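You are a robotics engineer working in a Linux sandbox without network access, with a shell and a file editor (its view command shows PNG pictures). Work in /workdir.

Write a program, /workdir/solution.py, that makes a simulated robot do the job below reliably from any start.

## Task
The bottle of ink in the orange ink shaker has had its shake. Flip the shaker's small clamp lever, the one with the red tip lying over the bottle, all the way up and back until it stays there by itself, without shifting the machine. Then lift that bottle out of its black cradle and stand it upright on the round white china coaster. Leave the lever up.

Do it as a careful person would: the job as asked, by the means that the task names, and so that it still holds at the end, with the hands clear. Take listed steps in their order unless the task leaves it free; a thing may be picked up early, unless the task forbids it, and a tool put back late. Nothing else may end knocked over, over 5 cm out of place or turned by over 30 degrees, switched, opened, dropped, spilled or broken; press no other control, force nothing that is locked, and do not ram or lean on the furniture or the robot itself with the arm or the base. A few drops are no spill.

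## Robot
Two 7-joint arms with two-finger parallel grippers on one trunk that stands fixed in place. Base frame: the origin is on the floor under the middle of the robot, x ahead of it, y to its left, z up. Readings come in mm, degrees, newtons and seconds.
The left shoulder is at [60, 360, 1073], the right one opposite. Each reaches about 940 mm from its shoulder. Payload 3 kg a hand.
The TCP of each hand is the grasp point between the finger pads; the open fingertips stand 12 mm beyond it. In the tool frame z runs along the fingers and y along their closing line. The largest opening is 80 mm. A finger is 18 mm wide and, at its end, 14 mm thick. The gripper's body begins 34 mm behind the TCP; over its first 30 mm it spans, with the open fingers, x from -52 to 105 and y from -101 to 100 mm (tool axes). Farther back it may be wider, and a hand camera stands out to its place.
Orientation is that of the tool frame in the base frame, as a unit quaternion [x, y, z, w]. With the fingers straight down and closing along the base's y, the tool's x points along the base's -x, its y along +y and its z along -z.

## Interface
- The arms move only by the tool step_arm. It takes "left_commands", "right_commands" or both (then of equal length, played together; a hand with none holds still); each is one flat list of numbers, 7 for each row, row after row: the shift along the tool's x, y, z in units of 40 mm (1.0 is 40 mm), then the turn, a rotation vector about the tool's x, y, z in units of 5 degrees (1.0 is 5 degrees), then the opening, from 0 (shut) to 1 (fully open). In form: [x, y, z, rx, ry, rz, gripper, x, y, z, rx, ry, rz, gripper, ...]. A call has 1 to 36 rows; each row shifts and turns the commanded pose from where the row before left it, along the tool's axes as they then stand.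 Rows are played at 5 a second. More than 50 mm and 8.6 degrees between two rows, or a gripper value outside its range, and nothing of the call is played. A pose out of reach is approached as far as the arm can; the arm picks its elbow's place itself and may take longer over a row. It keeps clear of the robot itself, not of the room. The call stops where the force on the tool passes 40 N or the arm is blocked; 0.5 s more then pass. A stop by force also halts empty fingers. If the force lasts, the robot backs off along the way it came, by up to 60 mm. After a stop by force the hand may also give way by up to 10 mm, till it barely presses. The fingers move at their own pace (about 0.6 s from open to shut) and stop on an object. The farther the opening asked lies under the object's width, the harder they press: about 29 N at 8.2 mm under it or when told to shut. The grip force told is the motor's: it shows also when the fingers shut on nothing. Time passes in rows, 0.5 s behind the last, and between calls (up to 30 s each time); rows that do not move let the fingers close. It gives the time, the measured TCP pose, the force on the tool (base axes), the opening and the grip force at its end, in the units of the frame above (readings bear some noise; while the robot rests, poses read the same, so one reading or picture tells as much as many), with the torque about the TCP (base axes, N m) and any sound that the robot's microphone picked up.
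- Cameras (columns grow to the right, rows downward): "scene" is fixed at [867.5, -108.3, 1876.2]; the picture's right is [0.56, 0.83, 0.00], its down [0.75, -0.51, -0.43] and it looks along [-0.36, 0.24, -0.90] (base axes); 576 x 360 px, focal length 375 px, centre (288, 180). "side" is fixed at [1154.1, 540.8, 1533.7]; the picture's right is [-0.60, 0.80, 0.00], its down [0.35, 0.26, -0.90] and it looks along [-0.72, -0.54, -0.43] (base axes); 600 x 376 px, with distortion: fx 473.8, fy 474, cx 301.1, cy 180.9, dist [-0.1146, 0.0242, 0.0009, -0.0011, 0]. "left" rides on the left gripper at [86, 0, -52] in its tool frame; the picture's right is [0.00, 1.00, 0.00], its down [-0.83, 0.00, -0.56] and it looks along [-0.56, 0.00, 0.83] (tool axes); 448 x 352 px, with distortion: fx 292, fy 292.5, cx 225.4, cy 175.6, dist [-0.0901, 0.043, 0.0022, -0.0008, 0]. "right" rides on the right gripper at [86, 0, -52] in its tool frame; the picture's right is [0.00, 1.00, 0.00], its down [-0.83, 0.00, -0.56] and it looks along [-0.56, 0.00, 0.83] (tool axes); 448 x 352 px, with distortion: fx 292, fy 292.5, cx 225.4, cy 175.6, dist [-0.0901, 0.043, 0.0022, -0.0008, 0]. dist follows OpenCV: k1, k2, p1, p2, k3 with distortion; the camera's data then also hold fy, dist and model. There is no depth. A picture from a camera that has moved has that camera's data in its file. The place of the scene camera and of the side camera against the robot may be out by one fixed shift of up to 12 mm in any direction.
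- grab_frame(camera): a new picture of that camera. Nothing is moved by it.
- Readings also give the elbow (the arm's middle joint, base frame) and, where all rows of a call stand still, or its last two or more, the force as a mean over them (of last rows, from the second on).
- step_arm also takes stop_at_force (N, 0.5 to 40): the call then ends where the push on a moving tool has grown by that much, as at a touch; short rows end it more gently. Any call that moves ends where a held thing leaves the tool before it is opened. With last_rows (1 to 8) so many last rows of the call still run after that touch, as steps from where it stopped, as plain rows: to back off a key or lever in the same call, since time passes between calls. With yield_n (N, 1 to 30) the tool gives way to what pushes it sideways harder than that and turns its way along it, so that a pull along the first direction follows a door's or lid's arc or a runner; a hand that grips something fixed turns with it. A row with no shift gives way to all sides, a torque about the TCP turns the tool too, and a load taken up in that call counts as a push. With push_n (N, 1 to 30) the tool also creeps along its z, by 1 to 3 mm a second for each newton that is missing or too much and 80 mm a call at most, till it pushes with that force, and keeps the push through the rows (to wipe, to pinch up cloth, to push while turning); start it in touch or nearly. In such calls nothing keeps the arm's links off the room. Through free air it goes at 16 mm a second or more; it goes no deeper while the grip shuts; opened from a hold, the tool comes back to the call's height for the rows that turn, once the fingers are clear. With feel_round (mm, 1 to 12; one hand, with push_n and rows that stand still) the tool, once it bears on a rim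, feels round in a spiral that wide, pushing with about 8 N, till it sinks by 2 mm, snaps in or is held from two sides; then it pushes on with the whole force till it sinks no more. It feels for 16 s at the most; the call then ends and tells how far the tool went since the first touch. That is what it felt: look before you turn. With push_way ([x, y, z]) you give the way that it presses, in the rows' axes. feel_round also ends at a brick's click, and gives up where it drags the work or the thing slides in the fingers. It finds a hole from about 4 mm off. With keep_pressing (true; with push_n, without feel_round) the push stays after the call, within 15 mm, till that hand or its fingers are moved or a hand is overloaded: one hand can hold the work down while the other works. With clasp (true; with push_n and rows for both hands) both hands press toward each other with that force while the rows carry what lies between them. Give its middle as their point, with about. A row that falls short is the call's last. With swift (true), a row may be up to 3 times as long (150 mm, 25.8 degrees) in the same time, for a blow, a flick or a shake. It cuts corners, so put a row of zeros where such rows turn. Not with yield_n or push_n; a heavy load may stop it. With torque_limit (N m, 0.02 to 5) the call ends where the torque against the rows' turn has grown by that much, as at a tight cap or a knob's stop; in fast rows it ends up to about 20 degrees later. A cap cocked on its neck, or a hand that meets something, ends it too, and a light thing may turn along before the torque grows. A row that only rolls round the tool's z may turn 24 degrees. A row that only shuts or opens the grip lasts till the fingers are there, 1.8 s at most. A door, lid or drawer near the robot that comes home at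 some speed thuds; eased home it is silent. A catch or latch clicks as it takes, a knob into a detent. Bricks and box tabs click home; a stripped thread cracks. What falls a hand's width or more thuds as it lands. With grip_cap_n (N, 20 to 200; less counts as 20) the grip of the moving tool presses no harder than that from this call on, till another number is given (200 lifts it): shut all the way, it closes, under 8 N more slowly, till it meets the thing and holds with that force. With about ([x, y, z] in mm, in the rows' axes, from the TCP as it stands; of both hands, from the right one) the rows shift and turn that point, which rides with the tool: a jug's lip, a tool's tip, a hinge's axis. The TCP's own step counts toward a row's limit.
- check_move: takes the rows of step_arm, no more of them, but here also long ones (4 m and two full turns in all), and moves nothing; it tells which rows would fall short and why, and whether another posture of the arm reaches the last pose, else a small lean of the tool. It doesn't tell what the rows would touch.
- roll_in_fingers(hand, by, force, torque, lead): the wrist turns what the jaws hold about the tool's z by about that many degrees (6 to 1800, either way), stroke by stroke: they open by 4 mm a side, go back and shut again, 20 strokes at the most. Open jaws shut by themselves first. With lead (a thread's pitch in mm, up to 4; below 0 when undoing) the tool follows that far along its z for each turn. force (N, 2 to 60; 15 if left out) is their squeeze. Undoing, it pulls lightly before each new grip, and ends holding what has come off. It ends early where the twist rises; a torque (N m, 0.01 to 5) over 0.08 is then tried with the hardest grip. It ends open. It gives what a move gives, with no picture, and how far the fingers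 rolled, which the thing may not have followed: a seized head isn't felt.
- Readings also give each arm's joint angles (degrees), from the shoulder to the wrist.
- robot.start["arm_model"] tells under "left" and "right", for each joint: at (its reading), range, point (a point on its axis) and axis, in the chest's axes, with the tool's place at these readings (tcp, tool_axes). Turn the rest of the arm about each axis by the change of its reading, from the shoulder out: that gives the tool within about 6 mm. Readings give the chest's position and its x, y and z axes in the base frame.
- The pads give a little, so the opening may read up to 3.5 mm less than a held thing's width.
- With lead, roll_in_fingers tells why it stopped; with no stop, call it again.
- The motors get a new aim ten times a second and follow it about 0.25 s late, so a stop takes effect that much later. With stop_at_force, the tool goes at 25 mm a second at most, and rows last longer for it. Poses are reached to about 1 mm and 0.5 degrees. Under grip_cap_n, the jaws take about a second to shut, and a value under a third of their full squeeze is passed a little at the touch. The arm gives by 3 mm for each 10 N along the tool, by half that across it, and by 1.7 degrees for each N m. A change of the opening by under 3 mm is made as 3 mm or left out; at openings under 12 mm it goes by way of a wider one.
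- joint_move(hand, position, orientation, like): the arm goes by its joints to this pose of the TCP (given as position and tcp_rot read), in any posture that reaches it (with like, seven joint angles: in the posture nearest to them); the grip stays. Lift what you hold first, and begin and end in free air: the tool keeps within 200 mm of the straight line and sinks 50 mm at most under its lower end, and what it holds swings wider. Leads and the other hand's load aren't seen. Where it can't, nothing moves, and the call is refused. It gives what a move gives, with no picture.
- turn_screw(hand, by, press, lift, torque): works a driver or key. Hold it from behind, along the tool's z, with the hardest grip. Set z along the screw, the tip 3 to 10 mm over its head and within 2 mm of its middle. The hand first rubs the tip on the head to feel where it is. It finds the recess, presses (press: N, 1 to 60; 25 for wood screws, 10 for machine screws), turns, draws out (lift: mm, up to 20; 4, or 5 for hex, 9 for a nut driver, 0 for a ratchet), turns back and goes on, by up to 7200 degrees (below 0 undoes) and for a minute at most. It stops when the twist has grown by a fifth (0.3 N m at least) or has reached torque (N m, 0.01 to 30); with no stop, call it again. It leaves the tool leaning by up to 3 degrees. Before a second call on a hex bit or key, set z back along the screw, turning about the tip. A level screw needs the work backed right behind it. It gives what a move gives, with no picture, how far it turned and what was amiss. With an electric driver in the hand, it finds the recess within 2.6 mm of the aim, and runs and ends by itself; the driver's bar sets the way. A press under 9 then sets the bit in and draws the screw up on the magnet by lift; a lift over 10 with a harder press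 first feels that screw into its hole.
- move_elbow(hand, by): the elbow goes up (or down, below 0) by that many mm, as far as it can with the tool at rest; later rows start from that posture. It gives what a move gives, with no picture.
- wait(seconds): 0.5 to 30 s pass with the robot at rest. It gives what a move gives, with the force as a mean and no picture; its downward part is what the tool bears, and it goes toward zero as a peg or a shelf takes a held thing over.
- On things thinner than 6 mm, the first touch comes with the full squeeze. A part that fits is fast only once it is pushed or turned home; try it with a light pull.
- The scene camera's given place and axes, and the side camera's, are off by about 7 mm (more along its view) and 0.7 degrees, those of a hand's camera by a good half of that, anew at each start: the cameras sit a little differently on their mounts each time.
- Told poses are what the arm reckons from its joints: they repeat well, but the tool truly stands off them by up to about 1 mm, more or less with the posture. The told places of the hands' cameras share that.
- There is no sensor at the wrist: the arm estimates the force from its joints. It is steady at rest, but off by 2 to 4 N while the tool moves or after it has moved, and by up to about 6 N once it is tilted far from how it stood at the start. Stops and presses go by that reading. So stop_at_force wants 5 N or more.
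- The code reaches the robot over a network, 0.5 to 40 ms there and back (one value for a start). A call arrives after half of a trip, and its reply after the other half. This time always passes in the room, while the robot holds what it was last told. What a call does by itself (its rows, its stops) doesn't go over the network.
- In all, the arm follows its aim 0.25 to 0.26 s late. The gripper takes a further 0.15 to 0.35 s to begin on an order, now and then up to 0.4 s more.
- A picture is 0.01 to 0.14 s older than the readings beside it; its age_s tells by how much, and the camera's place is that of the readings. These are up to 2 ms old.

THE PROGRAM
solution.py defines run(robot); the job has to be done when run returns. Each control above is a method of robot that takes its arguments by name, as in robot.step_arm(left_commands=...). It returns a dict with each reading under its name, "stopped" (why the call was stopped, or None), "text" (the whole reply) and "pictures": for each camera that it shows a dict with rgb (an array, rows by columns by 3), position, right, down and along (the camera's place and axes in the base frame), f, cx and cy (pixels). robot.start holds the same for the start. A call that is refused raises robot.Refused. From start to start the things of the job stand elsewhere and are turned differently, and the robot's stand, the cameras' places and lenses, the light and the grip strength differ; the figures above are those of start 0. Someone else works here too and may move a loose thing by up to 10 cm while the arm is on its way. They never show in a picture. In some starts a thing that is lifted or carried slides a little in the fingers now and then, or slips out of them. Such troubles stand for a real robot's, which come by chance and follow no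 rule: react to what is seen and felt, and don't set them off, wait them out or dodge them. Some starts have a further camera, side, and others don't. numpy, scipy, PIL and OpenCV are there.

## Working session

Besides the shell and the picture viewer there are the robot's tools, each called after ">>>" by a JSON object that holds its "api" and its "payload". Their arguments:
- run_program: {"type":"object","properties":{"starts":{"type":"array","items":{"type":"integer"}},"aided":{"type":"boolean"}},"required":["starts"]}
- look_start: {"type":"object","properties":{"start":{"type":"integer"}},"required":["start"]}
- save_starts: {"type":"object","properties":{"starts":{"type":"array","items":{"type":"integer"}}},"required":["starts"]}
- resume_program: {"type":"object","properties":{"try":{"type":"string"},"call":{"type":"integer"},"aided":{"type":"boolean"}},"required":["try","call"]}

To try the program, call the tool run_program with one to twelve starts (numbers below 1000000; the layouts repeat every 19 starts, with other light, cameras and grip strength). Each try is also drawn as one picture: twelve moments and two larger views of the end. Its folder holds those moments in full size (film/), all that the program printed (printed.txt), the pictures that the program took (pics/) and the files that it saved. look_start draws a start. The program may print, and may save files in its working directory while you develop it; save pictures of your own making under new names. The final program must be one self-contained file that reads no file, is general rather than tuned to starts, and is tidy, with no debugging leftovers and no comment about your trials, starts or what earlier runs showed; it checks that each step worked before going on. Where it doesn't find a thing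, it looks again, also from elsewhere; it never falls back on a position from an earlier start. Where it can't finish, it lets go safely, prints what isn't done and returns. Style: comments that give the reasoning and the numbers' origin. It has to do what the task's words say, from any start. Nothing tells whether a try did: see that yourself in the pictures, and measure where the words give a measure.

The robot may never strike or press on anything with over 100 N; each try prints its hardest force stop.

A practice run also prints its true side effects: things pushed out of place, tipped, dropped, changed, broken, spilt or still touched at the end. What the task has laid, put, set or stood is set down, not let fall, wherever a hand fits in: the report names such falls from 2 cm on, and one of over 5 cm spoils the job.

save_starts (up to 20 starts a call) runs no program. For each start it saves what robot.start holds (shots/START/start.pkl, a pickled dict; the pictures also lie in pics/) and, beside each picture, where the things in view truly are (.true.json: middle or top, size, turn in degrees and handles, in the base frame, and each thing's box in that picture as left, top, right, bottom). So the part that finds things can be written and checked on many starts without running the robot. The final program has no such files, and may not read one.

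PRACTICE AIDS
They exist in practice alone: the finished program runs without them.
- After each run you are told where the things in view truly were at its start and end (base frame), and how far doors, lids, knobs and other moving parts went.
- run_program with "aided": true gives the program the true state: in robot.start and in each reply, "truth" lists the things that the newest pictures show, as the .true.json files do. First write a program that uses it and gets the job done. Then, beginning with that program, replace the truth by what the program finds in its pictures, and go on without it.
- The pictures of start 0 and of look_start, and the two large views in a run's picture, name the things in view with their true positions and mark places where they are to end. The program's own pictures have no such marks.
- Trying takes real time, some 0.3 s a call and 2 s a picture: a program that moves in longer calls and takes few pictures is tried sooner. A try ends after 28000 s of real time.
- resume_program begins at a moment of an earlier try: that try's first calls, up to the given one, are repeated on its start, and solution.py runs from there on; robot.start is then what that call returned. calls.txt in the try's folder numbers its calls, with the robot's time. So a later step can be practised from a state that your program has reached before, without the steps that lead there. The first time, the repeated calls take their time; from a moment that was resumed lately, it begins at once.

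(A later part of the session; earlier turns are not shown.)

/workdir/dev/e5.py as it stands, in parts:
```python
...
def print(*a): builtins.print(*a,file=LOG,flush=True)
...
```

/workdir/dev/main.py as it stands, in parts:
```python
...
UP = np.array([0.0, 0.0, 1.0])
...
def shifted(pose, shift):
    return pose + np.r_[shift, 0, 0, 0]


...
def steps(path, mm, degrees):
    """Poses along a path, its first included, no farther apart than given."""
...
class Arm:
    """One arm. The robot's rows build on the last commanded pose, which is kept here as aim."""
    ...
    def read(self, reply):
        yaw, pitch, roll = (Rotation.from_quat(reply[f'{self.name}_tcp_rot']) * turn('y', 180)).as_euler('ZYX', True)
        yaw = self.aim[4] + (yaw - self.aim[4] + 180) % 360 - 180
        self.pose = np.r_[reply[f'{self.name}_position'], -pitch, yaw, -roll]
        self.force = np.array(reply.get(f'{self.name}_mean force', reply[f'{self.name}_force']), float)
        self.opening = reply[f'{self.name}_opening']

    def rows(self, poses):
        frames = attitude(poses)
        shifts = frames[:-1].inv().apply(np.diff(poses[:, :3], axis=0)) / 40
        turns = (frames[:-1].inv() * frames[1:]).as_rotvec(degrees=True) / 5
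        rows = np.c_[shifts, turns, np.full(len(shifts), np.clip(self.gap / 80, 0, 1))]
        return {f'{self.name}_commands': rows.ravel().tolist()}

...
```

>>> {"api": "run_program", "payload": {"starts": [101,102,103,104,105,106,107,108,109,110]}}

```text
start 101: the program ran to its end; ended at 108 s after 82 calls; force stops 0; side effects: none; picture: runs/012_start101/film.png
truly, at the start (base frame, mm): ink shaker clamp middle [718.0, 130.0, 1065.0], turned to -2.5 degrees (shut -100.0, open 0.0); red ink bottle middle [736.0, 130.0, 1014.0], turned 90.0 degrees; china coaster middle [591.0, -107.0, 884.0], turned 65.0 degrees; ink shaker cradle middle [749.0, 130.0, 992.0], slid to -0.0 (shut -6.0, open 6.0); ink shaker power switch middle [621.0, 170.0, 923.0], turned to 0.0 degrees (shut 0.0, open 90.0)
truly, at the end (base frame, mm): ink shaker clamp middle [786.0, 130.0, 1120.0], turned to -100.0 degrees (shut -100.0, open 0.0); red ink bottle middle [589.0, -107.0, 929.0], turned 49.0 degrees; china coaster middle [591.0, -107.0, 884.0], turned 65.0 degrees
truly, parts that move: ink shaker clamp turns from -100 (shut) to 0 (open) degrees: -2.5 at the start, -100 to -2.5 on the way, -100 at the end; ink shaker cradle slides from -6 (shut) to 6 (open) mm: -0 at the start, -0.1 to 0.1 on the way, -0 at the end; ink shaker power switch turns from 0 (shut) to 90 (open) degrees: 0 at the start, 0 to 0 on the way, 0 at the end; inking bench left drawer slides from 0 (shut) to 360 (open) mm: 0 at the start, 0 to 0 on the way, 0 at the end; blue brayer roller turns from 0 (shut) to 360 (open) degrees: -0.6 at the start, -0.6 to -0.6 on the way, -0.6 at the end; red brayer roller turns from 0 (shut) to 360 (open) degrees: -0.6 at the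 start, -0.6 to -0.6 on the way, -0.6 at the end
Not done: see that the lever is still up (the lever is not seen to be up).

start 102: the program ran to its end; ended at 112 s after 84 calls; force stops 0; side effects: none; picture: runs/012_start102/film.png
truly, at the start (base frame, mm): ink shaker clamp middle [718.0, 130.0, 1065.0], turned to -2.5 degrees (shut -100.0, open 0.0); red ink bottle middle [736.0, 130.0, 1014.0], turned 90.0 degrees; china coaster middle [633.0, -80.0, 884.0], turned 136.0 degrees; ink shaker cradle middle [749.0, 130.0, 992.0], slid to -0.0 (shut -6.0, open 6.0); ink shaker power switch middle [621.0, 170.0, 923.0], turned to 0.0 degrees (shut 0.0, open 90.0)
truly, at the end (base frame, mm): ink shaker clamp middle [786.0, 130.0, 1120.0], turned to -100.0 degrees (shut -100.0, open 0.0); red ink bottle middle [633.0, -79.0, 929.0], turned 53.0 degrees; china coaster middle [633.0, -80.0, 884.0], turned 136.0 degrees
truly, parts that move: ink shaker clamp turns from -100 (shut) to 0 (open) degrees: -2.5 at the start, -100 to -2.5 on the way, -100 at the end; ink shaker cradle slides from -6 (shut) to 6 (open) mm: -0 at the start, -0 to -0 on the way, -0 at the end; ink shaker power switch turns from 0 (shut) to 90 (open) degrees: 0 at the start, 0 to 0 on the way, 0 at the end; inking bench left drawer slides from 0 (shut) to 360 (open) mm: 0 at the start, 0 to 0 on the way, 0 at the end; blue brayer roller turns from 0 (shut) to 360 (open) degrees: -0.6 at the start, -0.6 to -0.6 on the way, -0.6 at the end; red brayer roller turns from 0 (shut) to 360 (open) degrees: -0.6 at the start, -0.6 to -0.6 on the way, -0.6 at the end
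Not done: see that the lever is still up (the lever is not seen to be up).

start 103: the program ran to its end; ended at 130 s after 97 calls; force stops 0; side effects: none; picture: runs/012_start103/film.png
truly, at the start (base frame, mm): ink shaker clamp middle [718.0, 180.0, 1065.0], turned to -2.5 degrees (shut -100.0, open 0.0); red ink bottle middle [736.0, 180.0, 1014.0], turned 90.0 degrees; china coaster middle [613.0, -84.0, 884.0], turned -149.0 degrees
truly, at the end (base frame, mm): ink shaker clamp middle [786.0, 180.0, 1120.0], turned to -100.0 degrees (shut -100.0, open 0.0); red ink bottle middle [613.0, -84.0, 929.0], turned 51.0 degrees; china coaster middle [613.0, -84.0, 884.0], turned -149.0 degrees; ink shaker power switch middle [622.0, 220.0, 923.0], turned to 0.0 degrees (shut 0.0, open 90.0)
truly, parts that move: ink shaker clamp turns from -100 (shut) to 0 (open) degrees: -2.5 at the start, -100 to -2.5 on the way, -100 at the end; ink shaker cradle slides from -6 (shut) to 6 (open) mm: -0 at the start, -0 to 0.1 on the way, -0 at the end; ink shaker power switch turns from 0 (shut) to 90 (open) degrees: 0 at the start, 0 to 0 on the way, 0 at the end; inking bench left drawer slides from 0 (shut) to 360 (open) mm: 0 at the start, 0 to 0 on the way, 0 at the end; blue brayer roller turns from 0 (shut) to 360 (open) degrees: -0.6 at the start, -0.6 to -0.6 on the way, -0.6 at the end; red brayer roller turns from 0 (shut) to 360 (open) degrees: -0.6 at the start, -0.6 to -0.6 on the way, -0.6 at the end
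The lever is up and the bottle stands on the coaster.

start 104: the program ran to its end; ended at 113 s after 83 calls; force stops 0; side effects: none; picture: runs/012_start104/film.png
truly, at the start (base frame, mm): ink shaker clamp middle [718.0, 130.0, 1065.0], turned to -2.5 degrees (shut -100.0, open 0.0); red ink bottle middle [736.0, 130.0, 1014.0], turned 90.0 degrees; china coaster middle [660.0, -195.0, 884.0], turned 150.0 degrees; blue brayer middle [728.0, -310.0, 900.0], turned -90.0 degrees; ink shaker power switch middle [621.0, 170.0, 923.0], turned to 0.0 degrees (shut 0.0, open 90.0); ink shaker cradle middle [749.0, 130.0, 992.0], slid to -0.0 (shut -6.0, open 6.0)
truly, at the end (base frame, mm): ink shaker clamp middle [786.0, 130.0, 1120.0], turned to -100.0 degrees (shut -100.0, open 0.0); red ink bottle middle [657.0, -195.0, 929.0], turned 47.0 degrees; china coaster middle [660.0, -195.0, 884.0], turned 150.0 degrees
truly, parts that move: ink shaker clamp turns from -100 (shut) to 0 (open) degrees: -2.5 at the start, -100 to -2.5 on the way, -100 at the end; ink shaker power switch turns from 0 (shut) to 90 (open) degrees: 0 at the start, 0 to 0 on the way, 0 at the end; ink shaker cradle slides from -6 (shut) to 6 (open) mm: -0 at the start, -0 to -0 on the way, -0 at the end; inking bench left drawer slides from 0 (shut) to 360 (open) mm: 0 at the start, 0 to 0 on the way, 0 at the end; blue brayer roller turns from 0 (shut) to 360 (open) degrees: -0.6 at the start, -0.6 to -0.6 on the way, -0.6 at the end; red brayer roller turns from 0 (shut) to 360 (open) degrees: -0.6 at the start, -0.6 to -0.6 on the way, -0.6 at the end
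Not done: see that the lever is still up (the lever is not seen to be up).

start 105: the program ran to its end; ended at 114 s after 84 calls; force stops 0; side effects: none; picture: runs/012_start105/film.png
truly, at the start (base frame, mm): ink shaker clamp middle [768.0, 130.0, 1065.0], turned to -2.5 degrees (shut -100.0, open 0.0); red ink bottle middle [786.0, 130.0, 1014.0], turned 90.0 degrees; china coaster middle [719.0, -136.0, 884.0], turned -156.0 degrees; ink shaker power switch middle [671.0, 170.0, 923.0], turned to 0.0 degrees (shut 0.0, open 90.0); ink shaker cradle middle [799.0, 130.0, 992.0], slid to -0.0 (shut -6.0, open 6.0)
truly, at the end (base frame, mm): ink shaker clamp middle [836.0, 130.0, 1120.0], turned to -100.0 degrees (shut -100.0, open 0.0); red ink bottle middle [717.0, -134.0, 929.0], turned 53.0 degrees; china coaster middle [719.0, -136.0, 884.0], turned -156.0 degrees
truly, parts that move: ink shaker clamp turns from -100 (shut) to 0 (open) degrees: -2.5 at the start, -100 to -2.5 on the way, -100 at the end; ink shaker power switch turns from 0 (shut) to 90 (open) degrees: 0 at the start, 0 to 0 on the way, 0 at the end; ink shaker cradle slides from -6 (shut) to 6 (open) mm: -0 at the start, -0.1 to 0.2 on the way, -0 at the end; inking bench left drawer slides from 0 (shut) to 360 (open) mm: 0 at the start, 0 to 0 on the way, 0 at the end; blue brayer roller turns from 0 (shut) to 360 (open) degrees: -0.6 at the start, -0.6 to -0.6 on the way, -0.6 at the end; red brayer roller turns from 0 (shut) to 360 (open) degrees: -0.6 at the start, -0.6 to -0.6 on the way, -0.6 at the end
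Not done: see that the lever is still up (the lever is not seen to be up).

start 106: the program ran to its end; ended at 112 s after 82 calls; force stops 0; side effects: none; picture: runs/012_start106/film.png
truly, at the start (base frame, mm): ink shaker clamp middle [718.0, 130.0, 1065.0], turned to -2.5 degrees (shut -100.0, open 0.0); red ink bottle middle [736.0, 130.0, 1014.0], turned 90.0 degrees; china coaster middle [712.0, -58.0, 884.0], turned 179.0 degrees; ink shaker power switch middle [621.0, 170.0, 923.0], turned to 0.0 degrees (shut 0.0, open 90.0); ink shaker cradle middle [749.0, 130.0, 992.0], slid to -0.0 (shut -6.0, open 6.0)
truly, at the end (base frame, mm): ink shaker clamp middle [786.0, 130.0, 1120.0], turned to -100.0 degrees (shut -100.0, open 0.0); red ink bottle middle [710.0, -58.0, 929.0], turned 107.0 degrees; china coaster middle [712.0, -58.0, 884.0], turned 179.0 degrees
truly, parts that move: ink shaker clamp turns from -100 (shut) to 0 (open) degrees: -2.5 at the start, -100 to -2.5 on the way, -100 at the end; ink shaker power switch turns from 0 (shut) to 90 (open) degrees: 0 at the start, 0 to 0 on the way, 0 at the end; ink shaker cradle slides from -6 (shut) to 6 (open) mm: -0 at the start, -0.1 to 0.2 on the way, -0 at the end; inking bench left drawer slides from 0 (shut) to 360 (open) mm: 0 at the start, 0 to 0 on the way, 0 at the end; blue brayer roller turns from 0 (shut) to 360 (open) degrees: -0.6 at the start, -0.6 to -0.6 on the way, -0.6 at the end; red brayer roller turns from 0 (shut) to 360 (open) degrees: -0.6 at the start, -0.6 to -0.6 on the way, -0.6 at the end
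Not done: see that the lever is still up (the lever is not seen to be up).

start 107: the program ran to its end; ended at 36 s after 22 calls; force stops 0; side effects: none; picture: runs/012_start107/film.png
truly, at the start (base frame, mm): ink shaker clamp middle [768.0, 180.0, 1065.0], turned to -2.5 degrees (shut -100.0, open 0.0); red ink bottle middle [786.0, 180.0, 1014.0], turned 90.0 degrees; china coaster middle [759.0, -90.0, 884.0], turned -136.0 degrees
truly, at the end (base frame, mm): ink shaker clamp middle [768.0, 180.0, 1065.0], turned to -2.5 degrees (shut -100.0, open 0.0); red ink bottle middle [786.0, 180.0, 1014.0], turned 90.0 degrees; china coaster middle [759.0, -90.0, 884.0], turned -136.0 degrees
truly, parts that move: ink shaker clamp turns from -100 (shut) to 0 (open) degrees: -2.5 at the start, -2.5 to -2.5 on the way, -2.5 at the end; ink shaker cradle slides from -6 (shut) to 6 (open) mm: -0 at the start, -0 to -0 on the way, -0 at the end; ink shaker power switch turns from 0 (shut) to 90 (open) degrees: 0 at the start, 0 to 0 on the way, 0 at the end; inking bench left drawer slides from 0 (shut) to 360 (open) mm: 0 at the start, 0 to 0 on the way, 0 at the end; blue brayer roller turns from 0 (shut) to 360 (open) degrees: -0.6 at the start, -0.6 to -0.6 on the way, -0.6 at the end
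Not done: find the ink shaker; raise the clamp lever; stand the bottle on the coaster; see that the lever is still up (the close views do not agree on where the ink shaker is).

start 108: the program ran to its end; ended at 126 s after 98 calls; force stops 0; side effects: none; picture: runs/012_start108/film.png
truly, at the start (base frame, mm): ink shaker clamp middle [718.0, 80.0, 1065.0], turned to -2.5 degrees (shut -100.0, open 0.0); red ink bottle middle [736.0, 80.0, 1014.0], turned 90.0 degrees; china coaster middle [596.0, -167.0, 884.0], turned -104.0 degrees; ink shaker power switch middle [621.0, 120.0, 923.0], turned to 0.0 degrees (shut 0.0, open 90.0); ink shaker cradle middle [749.0, 80.0, 992.0], slid to -0.0 (shut -6.0, open 6.0)
truly, at the end (base frame, mm): ink shaker clamp middle [786.0, 80.0, 1120.0], turned to -100.0 degrees (shut -100.0, open 0.0); red ink bottle middle [596.0, -166.0, 929.0], turned 45.0 degrees; china coaster middle [596.0, -167.0, 884.0], turned -104.0 degrees
truly, parts that move: ink shaker clamp turns from -100 (shut) to 0 (open) degrees: -2.5 at the start, -100 to -2.5 on the way, -100 at the end; ink shaker power switch turns from 0 (shut) to 90 (open) degrees: 0 at the start, 0 to 0 on the way, 0 at the end; ink shaker cradle slides from -6 (shut) to 6 (open) mm: -0 at the start, -0.1 to 0.2 on the way, -0 at the end; inking bench left drawer slides from 0 (shut) to 360 (open) mm: 0 at the start, 0 to 0 on the way, 0 at the end; blue brayer roller turns from 0 (shut) to 360 (open) degrees: -0.6 at the start, -0.6 to -0.6 on the way, -0.6 at the end; red brayer roller turns from 0 (shut) to 360 (open) degrees: -0.6 at the start, -0.6 to -0.6 on the way, -0.6 at the end
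Not done: see that the lever is still up (the lever is not seen to be up).

start 109: the program ran to its end; ended at 111 s after 82 calls; force stops 0; side effects: none; picture: runs/012_start109/film.png
truly, at the start (base frame, mm): ink shaker clamp middle [718.0, 130.0, 1065.0], turned to -2.5 degrees (shut -100.0, open 0.0); red ink bottle middle [736.0, 130.0, 1014.0], turned 90.0 degrees; china coaster middle [582.0, -114.0, 884.0], turned 169.0 degrees; ink shaker power switch middle [621.0, 170.0, 923.0], turned to 0.0 degrees (shut 0.0, open 90.0); ink shaker cradle middle [749.0, 130.0, 992.0], slid to -0.0 (shut -6.0, open 6.0)
truly, at the end (base frame, mm): ink shaker clamp middle [786.0, 130.0, 1120.0], turned to -100.0 degrees (shut -100.0, open 0.0); red ink bottle middle [581.0, -113.0, 929.0], turned 47.0 degrees; china coaster middle [582.0, -114.0, 884.0], turned 169.0 degrees
truly, parts that move: ink shaker clamp turns from -100 (shut) to 0 (open) degrees: -2.5 at the start, -100 to -2.5 on the way, -100 at the end; ink shaker power switch turns from 0 (shut) to 90 (open) degrees: 0 at the start, 0 to 0 on the way, 0 at the end; ink shaker cradle slides from -6 (shut) to 6 (open) mm: -0 at the start, -0.2 to 0.1 on the way, -0 at the end; inking bench left drawer slides from 0 (shut) to 360 (open) mm: 0 at the start, 0 to 0 on the way, 0 at the end; blue brayer roller turns from 0 (shut) to 360 (open) degrees: -0.6 at the start, -0.6 to -0.6 on the way, -0.6 at the end; red brayer roller turns from 0 (shut) to 360 (open) degrees: -0.6 at the start, -0.6 to -0.6 on the way, -0.6 at the end
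Not done: see that the lever is still up (the lever is not seen to be up).

start 110: the program ran to its end; ended at 109 s after 84 calls; force stops 0; side effects: none; picture: runs/012_start110/film.png
truly, at the start (base frame, mm): ink shaker clamp middle [718.0, 130.0, 1065.0], turned to -2.5 degrees (shut -100.0, open 0.0); red ink bottle middle [736.0, 130.0, 1014.0], turned 90.0 degrees; china coaster middle [651.0, -143.0, 884.0], turned -85.0 degrees; ink shaker power switch middle [621.0, 170.0, 923.0], turned to 0.0 degrees (shut 0.0, open 90.0); ink shaker cradle middle [749.0, 130.0, 992.0], slid to -0.0 (shut -6.0, open 6.0)
truly, at the end (base frame, mm): ink shaker clamp middle [786.0, 130.0, 1120.0], turned to -100.0 degrees (shut -100.0, open 0.0); red ink bottle middle [648.0, -142.0, 929.0], turned 49.0 degrees; china coaster middle [651.0, -143.0, 884.0], turned -85.0 degrees
truly, parts that move: ink shaker clamp turns from -100 (shut) to 0 (open) degrees: -2.5 at the start, -100 to -2.5 on the way, -100 at the end; ink shaker power switch turns from 0 (shut) to 90 (open) degrees: 0 at the start, 0 to 0 on the way, 0 at the end; ink shaker cradle slides from -6 (shut) to 6 (open) mm: -0 at the start, -0.4 to -0 on the way, -0 at the end; inking bench left drawer slides from 0 (shut) to 360 (open) mm: 0 at the start, 0 to 0 on the way, 0 at the end; blue brayer roller turns from 0 (shut) to 360 (open) degrees: -0.6 at the start, -0.6 to -0.6 on the way, -0.6 at the end; red brayer roller turns from 0 (shut) to 360 (open) degrees: -0.6 at the start, -0.6 to -0.6 on the way, -0.6 at the end
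Not done: see that the lever is still up (the lever is not seen to be up).
```

```bash
cd /workdir && tail -12 runs/012_start101/log.txt | cut -c1-200; grep -h measure_lever runs/012_*/log.txt | paste -sd' ' | cut -c1-1500; echo; cat runs/012_start107/log.txt | cut -c1-260; ls runs/012_start107/pics runs/012_start101/pics | grep png | paste -sd' '; cat dev/sheet.py
```

```text
75 t99.4 l 1 [ 588.4 -106.3  935.7] F [ 1.2 -0.2  2.1] o 69.8    
76 t101.7 l 9 [ 542.3  -65.1 1025.8] F [ 0.3 -0.6  0.9] o 69.8    
  > deliver ([ 589.23 -107.86  887.91], [0. 0. 1.]) 
77    pic left
  > fit_bottle (([ 588.53 -107.17  888.34], [-0.    0.01  1.  ]), [0.8  0.47]) 
  > find_bottle ([ 588.53 -107.17  888.34], [-0.    0.01  1.  ]) 
78    pic left
  > fit_coaster ([ 670.22 -162.32  879.67], 0.21) 
  > fit_coaster ([ 590.61 -107.77  879.88], 0.84) 
79    check left hand would fall short: row 3, 4 (row 3: the arm is stretched; short by 15.0 mm and 2.0 degrees; no clear posture reaches the last pose from here; it does with the to
81 t107.7 l 27 [ 431.1  398.5 1282.1] F [ 1.1 -0.5 -0.4] o 69.8    
82    check right hand would fall short: row 3, 4 (row 3: the arm is stretched; short by 150.0 mm and 3.0 degrees; no clear posture reaches the last pose from here)
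  > measure_lever 99.78 [1.]   > measure_lever 100.42 [1.]   > measure_lever 101.46 [1.]   > measure_lever 99.82 [0.95]   > measure_lever 100.31 [1.]   > measure_lever 100.18 [1.]   > measure_lever 100.90 [1.]   > measure_lever 101.12 [1.]   > measure_lever 100.28 [1.]   > measure_lever 99.93 [1.]

  > spot_machine [784.08 179.87 880.87   0.13  -0.08   2.93] 
2 t4.3 r 16 [ 430.  -400.4 1280.2] F [ 0.2 -0.9  0.6] o 80.0    
4 t8.1 l 16 [ 688.5  179.  1288.4] F [-1.6  0.4  1.1] o 80.0    
5    pic left
7 t12.0 l 17 [ 733.5  253.4 1150.9] F [-1.   0.3  0.3] o 80.0    
8    pic left
10 t16.4 l 19 [ 676.5  134.7 1134.1] F [-1.1  0.5  1.3] o 80.0    
11    pic left
13 t20.1 l 15 [ 685.5  205.  1083.1] F [-3.3  2.2  0.6] o 80.0    
14    pic left
  > survey None ([785.27 179.37 879.98  -0.21   0.25   2.48], [-0.45  0.69 -1.44  0.08  0.15  0.03], [0.68 0.79 0.66 0.63 0.71 1.   0.53 0.61 1.   0.3  0.61 0.91])
15    check right hand would fall short: row 3, 4 (row 3: the arm is stretched; short by 39.0 mm and 1.0 degrees; no clear posture reaches the last pose from here; it does with the t
17 t25.8 r 25 [ 718.6   26.1 1147.8] F [ 0.5 -0.3  0.3] o 80.0    
18    pic right
20 t30.6 l 21 [ 430.2  400.2 1279.9] F [-1.4  0.6  0.2] o 80.0    
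22 t36.1 r 25 [ 429.7 -400.4 1280.1] F [-0.7  0.2  1.9] o 80.0    
000_left.png 000_right.png 000_scene.png 000_side.png 006_left.png 009_left.png 013_left.png 016_left.png 020_right.png 023_right.png 033_left.png 050_left.png 055_left.png 056_right.png 059_left.png 060_left.png 061_left.png 062_right.png 067_left.png 074_left.png 077_left.png 080_left.png 081_left.png 084_left.png 085_left.png 086_right.png 090_left.png 091_left.png 000_left.png 000_right.png 000_scene.png 000_side.png 006_left.png 009_left.png 013_left.png 016_left.png 021_right.png
import sys,cv2,numpy as np
out,cols,scale=sys.argv[1],int(sys.argv[2]),float(sys.argv[3])
ims=[]
for f in sys.argv[4:]:
    im=cv2.imread(f); im=cv2.resize(im,None,fx=scale,fy=scale,interpolation=cv2.INTER_CUBIC)
    cv2.putText(im,'/'.join(f.split('/')[-3::2]),(5,15),0,0.45,(0,255,0),1); ims.append(im)
H=max(i.shape[0] for i in ims);W=max(i.shape[1] for i in ims)
ims=[cv2.copyMakeBorder(i,0,H-i.shape[0],0,W-i.shape[1],cv2.BORDER_CONSTANT) for i in ims]
while len(ims)%cols: ims.append(ims[0]*0)
cv2.imwrite(out,np.vstack([np.hstack(ims[i:i+cols]) for i in range(0,len(ims),cols)]))
```

```bash
cd /workdir && for s in 103 108; do echo == $s; sed -n '/> plan \[/,/> land/p' runs/012_start$s/log.txt | grep -E "^[0-9]+ t|check_hold|take|put_back" | cut -c1-150; done; grep -h "stopped in row" runs/012_*/log.txt | awk '{print $3,$4,$(NF-14),$(NF-13),$(NF-12),$(NF-11)}' | paste -sd'|' | cut -c1-1200
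```

```text
== 103
58 t79.8 l 5 [ 706.8  181.3 1061.4] F [0.9 0.9 0.1] o 70.2    
59 t82.5 l 11 [ 735.8  180.9 1020.7] F [-0.6  1.2 -0.9] o 70.2    
60 t84.4 l 1 [ 735.5  180.7 1020.5] F [-0.4  1.1  0.5] o 36.5    
61 t85.8 l 11 [ 734.8  181.2 1059.7] F [ 1.1  2.  -1.1] o 20.8  stopped in row 6 (left hand): the held thing left the tool; the commanded p  
  > check_hold True ([50.37 -0.34 69.21], [-0.55 -0.   -0.83])
63 t87.1 l 17 [ 734.8  181.  1058.3] F [0.6 0.8 0. ] o 21.0  stopped in row 4 (left hand): the force on the tool changed by as much as w  
64 t88.7 l 1 [ 734.8  181.  1058.3] F [ 0.6  0.8 -0.1] o 70.0    
65 t91.0 l 9 [ 671.2  180.8 1147.5] F [ 1.5  1.2 -0.1] o 70.0    
  > put_back None 
  > take False 
72 t92.8 l 5 [ 671.1  180.7 1110.3] F [ 1.   1.1 -0.5] o 70.0    
74 t94.3 l 5 [ 706.   179.5 1060.5] F [ 1.4 -0.1  0.4] o 70.0    
75 t97.2 l 12 [ 734.   179.7 1020.9] F [1.5 0.7 2.5] o 70.0    
76 t99.1 l 1 [ 734.5  180.2 1020.7] F [1.5 1.3 1.4] o 36.8    
77 t101.8 l 11 [ 734.8  180.4 1094.6] F [-0.9  2.  -1. ] o 36.8    
  > check_hold True ([28.17 -0.63 39.68], [-0.58  0.01 -0.82])
  > take True 
80 t106.8 l 22 [ 613.8  -84.1 1094.8] F [0.9 3.2 0. ] o 36.8    
  > check_hold True ([28.06 -0.61 39.72], [-0.58  0.   -0.82])
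82 t113.0 l 28 [612.7 -83.4 965.1] F [ 1.8  2.4 -1. ] o 36.8    
  > check_hold True ([27.76 -0.6  39.88], [-0.57  0.   -0.82])
85 t114.7 l 5 [613.3 -83.4 949. ] F [ 0.9  2.3 -2. ] o 36.8    
86 t117.9 l 19 [613.5 -83.4 935.9] F [ 1.4  2.1 -1.5] o 36.8  stopped in row 13 (left hand): the force on the tool changed by as much as   
  > check_hold True ([27.86 -0.43 39.91], [-0.57 -0.   -0.82])
== 108
59 t77.8 l 4 [ 707.    80.3 1062.3] F [-2.9  2.9 -0.5] o 69.7    
60 t80.5 l 11 [ 735.3   80.7 1021.4] F [-3.5  2.1 -0.1] o 69.7    
61 t82.5 l 1 [ 735.2   80.5 1021.6] F [-3.5  2.1  1.2] o 36.1    
62 t84.2 l 11 [ 734.3   80.5 1067.9] F [-1.7  1.9  0.1] o 20.3  stopped in row 7 (left hand): the held thing left the tool; the commanded p  
  > check_hold False ([26.84  0.11 39.54], [-0.58  0.   -0.82])
64 t85.5 l 20 [ 734.4   80.2 1067.6] F [-1.9  2.   0.8] o 20.3  stopped in row 4 (left hand): the force on the tool changed by as much as w  
65 t87.0 l 1 [ 734.4   80.2 1067.6] F [-1.9  2.1  0.6] o 70.2    
66 t89.3 l 9 [ 671.3   80.1 1157.1] F [-2.5  1.9 -0.5] o 70.2    
  > put_back None 
  > take False 
73 t91.1 l 5 [ 671.2   80.6 1111.5] F [-2.6  1.5 -0.4] o 70.2    
75 t92.7 l 5 [ 706.5   80.9 1062.4] F [-2.1  1.8 -0.3] o 70.2    
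76 t95.4 l 11 [ 735.3   80.8 1022.3] F [-2.7  2.9  1.8] o 70.2    
77 t97.2 l 1 [ 735.    80.7 1022.1] F [-2.3  2.8  1.1] o 36.7    
78 t99.9 l 11 [ 735.1   81.3 1096.4] F [-1.3  2.4 -0.9] o 36.7    
  > check_hold True ([28.6   0.61 39.5 ], [-0.58 -0.   -0.81])
  > take True 
81 t105.0 l 22 [ 595.6 -167.5 1096.6] F [-2.8  3.2 -0.7] o 36.7    
  > check_hold True ([29.28  0.67 39.44], [-0.59  0.   -0.81])
83 t111.0 l 27 [ 596.6 -168.2  966.6] F [-2.5  1.6 -1.4] o 36.7    
  > check_hold True ([29.13  0.46 39.04], [-0.59  0.   -0.81])
86 t112.6 l 5 [ 597.4 -167.2  950.5] F [-2.7  1.8  0.5] o 36.7    
87 t115.8 l 19 [ 596.7 -166.9  937.3] F [-3.   1.8  1.2] o 36.7  stopped in row 13 (left hand): the force on the tool changed by as much as   
  > check_hold True ([28.91  0.58 39.29], [-0.58 -0.   -0.81])
r 10 in row 9 (right|l 19 in row 12 (left|r 10 in row 9 (right|l 19 in row 11 (left|r 10 in row 9 (right|l 11 stopped in row 6|l 17 row 4 (left hand):|l 19 in row 13 (left|r 10 in row 9 (right|l 19 in row 13 (left|r 10 in row 9 (right|l 19 in row 12 (left|r 10 in row 9 (right|l 19 in row 11 (left|r 10 in row 10 (right|l 11 stopped in row 7|l 20 row 4 (left hand):|l 19 in row 13 (left|r 10 in row 9 (right|l 19 in row 13 (left|r 10 in row 8 (right|l 19 in row 11 (left
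```

```bash
cd /workdir && sed -n 56,64p runs/012_start103/calls.txt | cut -c1-160; cp solution.py dev/solution_v012.py; cat dev/main.py > solution.py; cat >> solution.py <<'EOF'

def run(robot):
    arm = Arm(robot, 'left'); arm.gap = 0
    for k in range(12):
        poses = steps([arm.aim, shifted(arm.aim, 4 * UP)], 8, 6)
        r = robot.step_arm(**arm.rows(poses)); arm.aim = poses[-1]; arm.read(r)
        b = [t for t in r.get('truth') or [] if t['name'] == 'red ink bottle']
        print(k, r['t'], arm.pose[2], arm.force, arm.opening, r['left_gripper_force'], b and b[0]['centre'], (r['stopped'] or '')[:50])
EOF
```

```text
56 78.3 s check_move
57 78.3 s grab_frame
58 79.8 s step_arm
59 82.5 s step_arm
60 84.4 s step_arm
61 85.8 s step_arm
62 85.8 s grab_frame
63 87.1 s step_arm
64 88.7 s step_arm
```

>>> {"api": "resume_program", "payload": {"try": "012_start103", "call": 60, "aided": true}}

```text
start 103: the program ran to its end; ended at 93 s after 12 calls; force stops 0; side effects: settled red is still touched; picture: runs/013_start103/film.png
truly, at the start (base frame, mm): ink shaker clamp middle [718.0, 180.0, 1065.0], turned to -2.5 degrees (shut -100.0, open 0.0); red ink bottle middle [736.0, 180.0, 1014.0], turned 90.0 degrees; china coaster middle [613.0, -84.0, 884.0], turned -149.0 degrees
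truly, at the end (base frame, mm): ink shaker clamp middle [786.0, 180.0, 1120.0], turned to -100.0 degrees (shut -100.0, open 0.0); red ink bottle middle [735.0, 180.0, 1049.0], turned 90.0 degrees; china coaster middle [613.0, -84.0, 884.0], turned -149.0 degrees; ink shaker cradle middle [749.0, 180.0, 992.0], slid to -0.0 (shut -6.0, open 6.0); ink shaker middle [737.0, 180.0, 922.0], turned -90.0 degrees; ink shaker power switch middle [622.0, 220.0, 923.0], turned to 0.0 degrees (shut 0.0, open 90.0); ink shaker plug middle [996.0, 180.0, 923.0], turned 90.0 degrees; ink shaker cord middle [972.0, 168.0, 895.0]; teal ink bottle middle [956.0, -15.0, 921.0], turned -90.0 degrees; fish lino block middle [826.0, -80.0, 882.0], turned -87.0 degrees; inking bench left drawer middle [759.0, -53.0, 760.0], slid to 0.0 (shut 0.0, open 360.0); round brush middle [1111.0, 59.0, 985.0], turned 90.0 degrees; round brush middle [1114.0, 6.0, 993.0], turned 90.0 degrees; sap green pigment jar middle [1139.0, 195.0, 933.0], turned -68.0 degrees
truly, parts that move: ink shaker clamp turns from -100 (shut) to 0 (open) degrees: -2.5 at the start, -100 to -2.5 on the way, -100 at the end; ink shaker cradle slides from -6 (shut) to 6 (open) mm: -0 at the start, -0 to 0.1 on the way, -0 at the end; ink shaker power switch turns from 0 (shut) to 90 (open) degrees: 0 at the start, 0 to 0 on the way, 0 at the end; inking bench left drawer slides from 0 (shut) to 360 (open) mm: 0 at the start, 0 to 0 on the way, 0 at the end; blue brayer roller turns from 0 (shut) to 360 (open) degrees: -0.6 at the start, -0.6 to -0.6 on the way, -0.6 at the end
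0 85.1 1024.1 [ 1.   1.6 -1.5] 36.8 21.6 [736.0, 180.0, 1017.0] 
1 85.8 1028.3 [ 1.3  1.5 -1.9] 36.8 22.4 [736.0, 180.0, 1022.0] 
2 86.5 1033.0 [ 1.2  1.9 -0.5] 37.0 0.1 [734.0, 180.0, 1014.0] 
3 87.2 1036.2 [ 1.1  1.4 -1.7] 36.2 20.4 [734.0, 181.0, 1017.0] 
4 88.0 1040.1 [ 1.9  0.  -1.7] 36.2 20.7 [735.0, 181.0, 1021.0] 
5 88.7 1043.8 [ 1.6  0.6 -1.5] 36.2 20.8 [735.0, 181.0, 1025.0] 
6 89.4 1047.9 [ 1.3  0.7 -1.9] 36.2 20.9 [735.0, 181.0, 1029.0] 
7 90.1 1052.2 [ 1.2  1.5 -1.4] 36.2 21.2 [735.0, 181.0, 1033.0] 
8 90.8 1056.4 [ 0.7  1.5 -1.6] 36.2 21.0 [734.0, 180.0, 1037.0] 
9 91.6 1060.1 [ 2.1  1.1 -0.9] 36.2 20.9 [735.0, 180.0, 1041.0] 
10 92.3 1064.5 [ 2.7  1.4 -1.1] 36.2 21.3 [735.0, 180.0, 1045.0] 
11 93.0 1068.3 [ 2.3  2.2 -0.9] 36.2 21.6 [735.0, 180.0, 1049.0]
```

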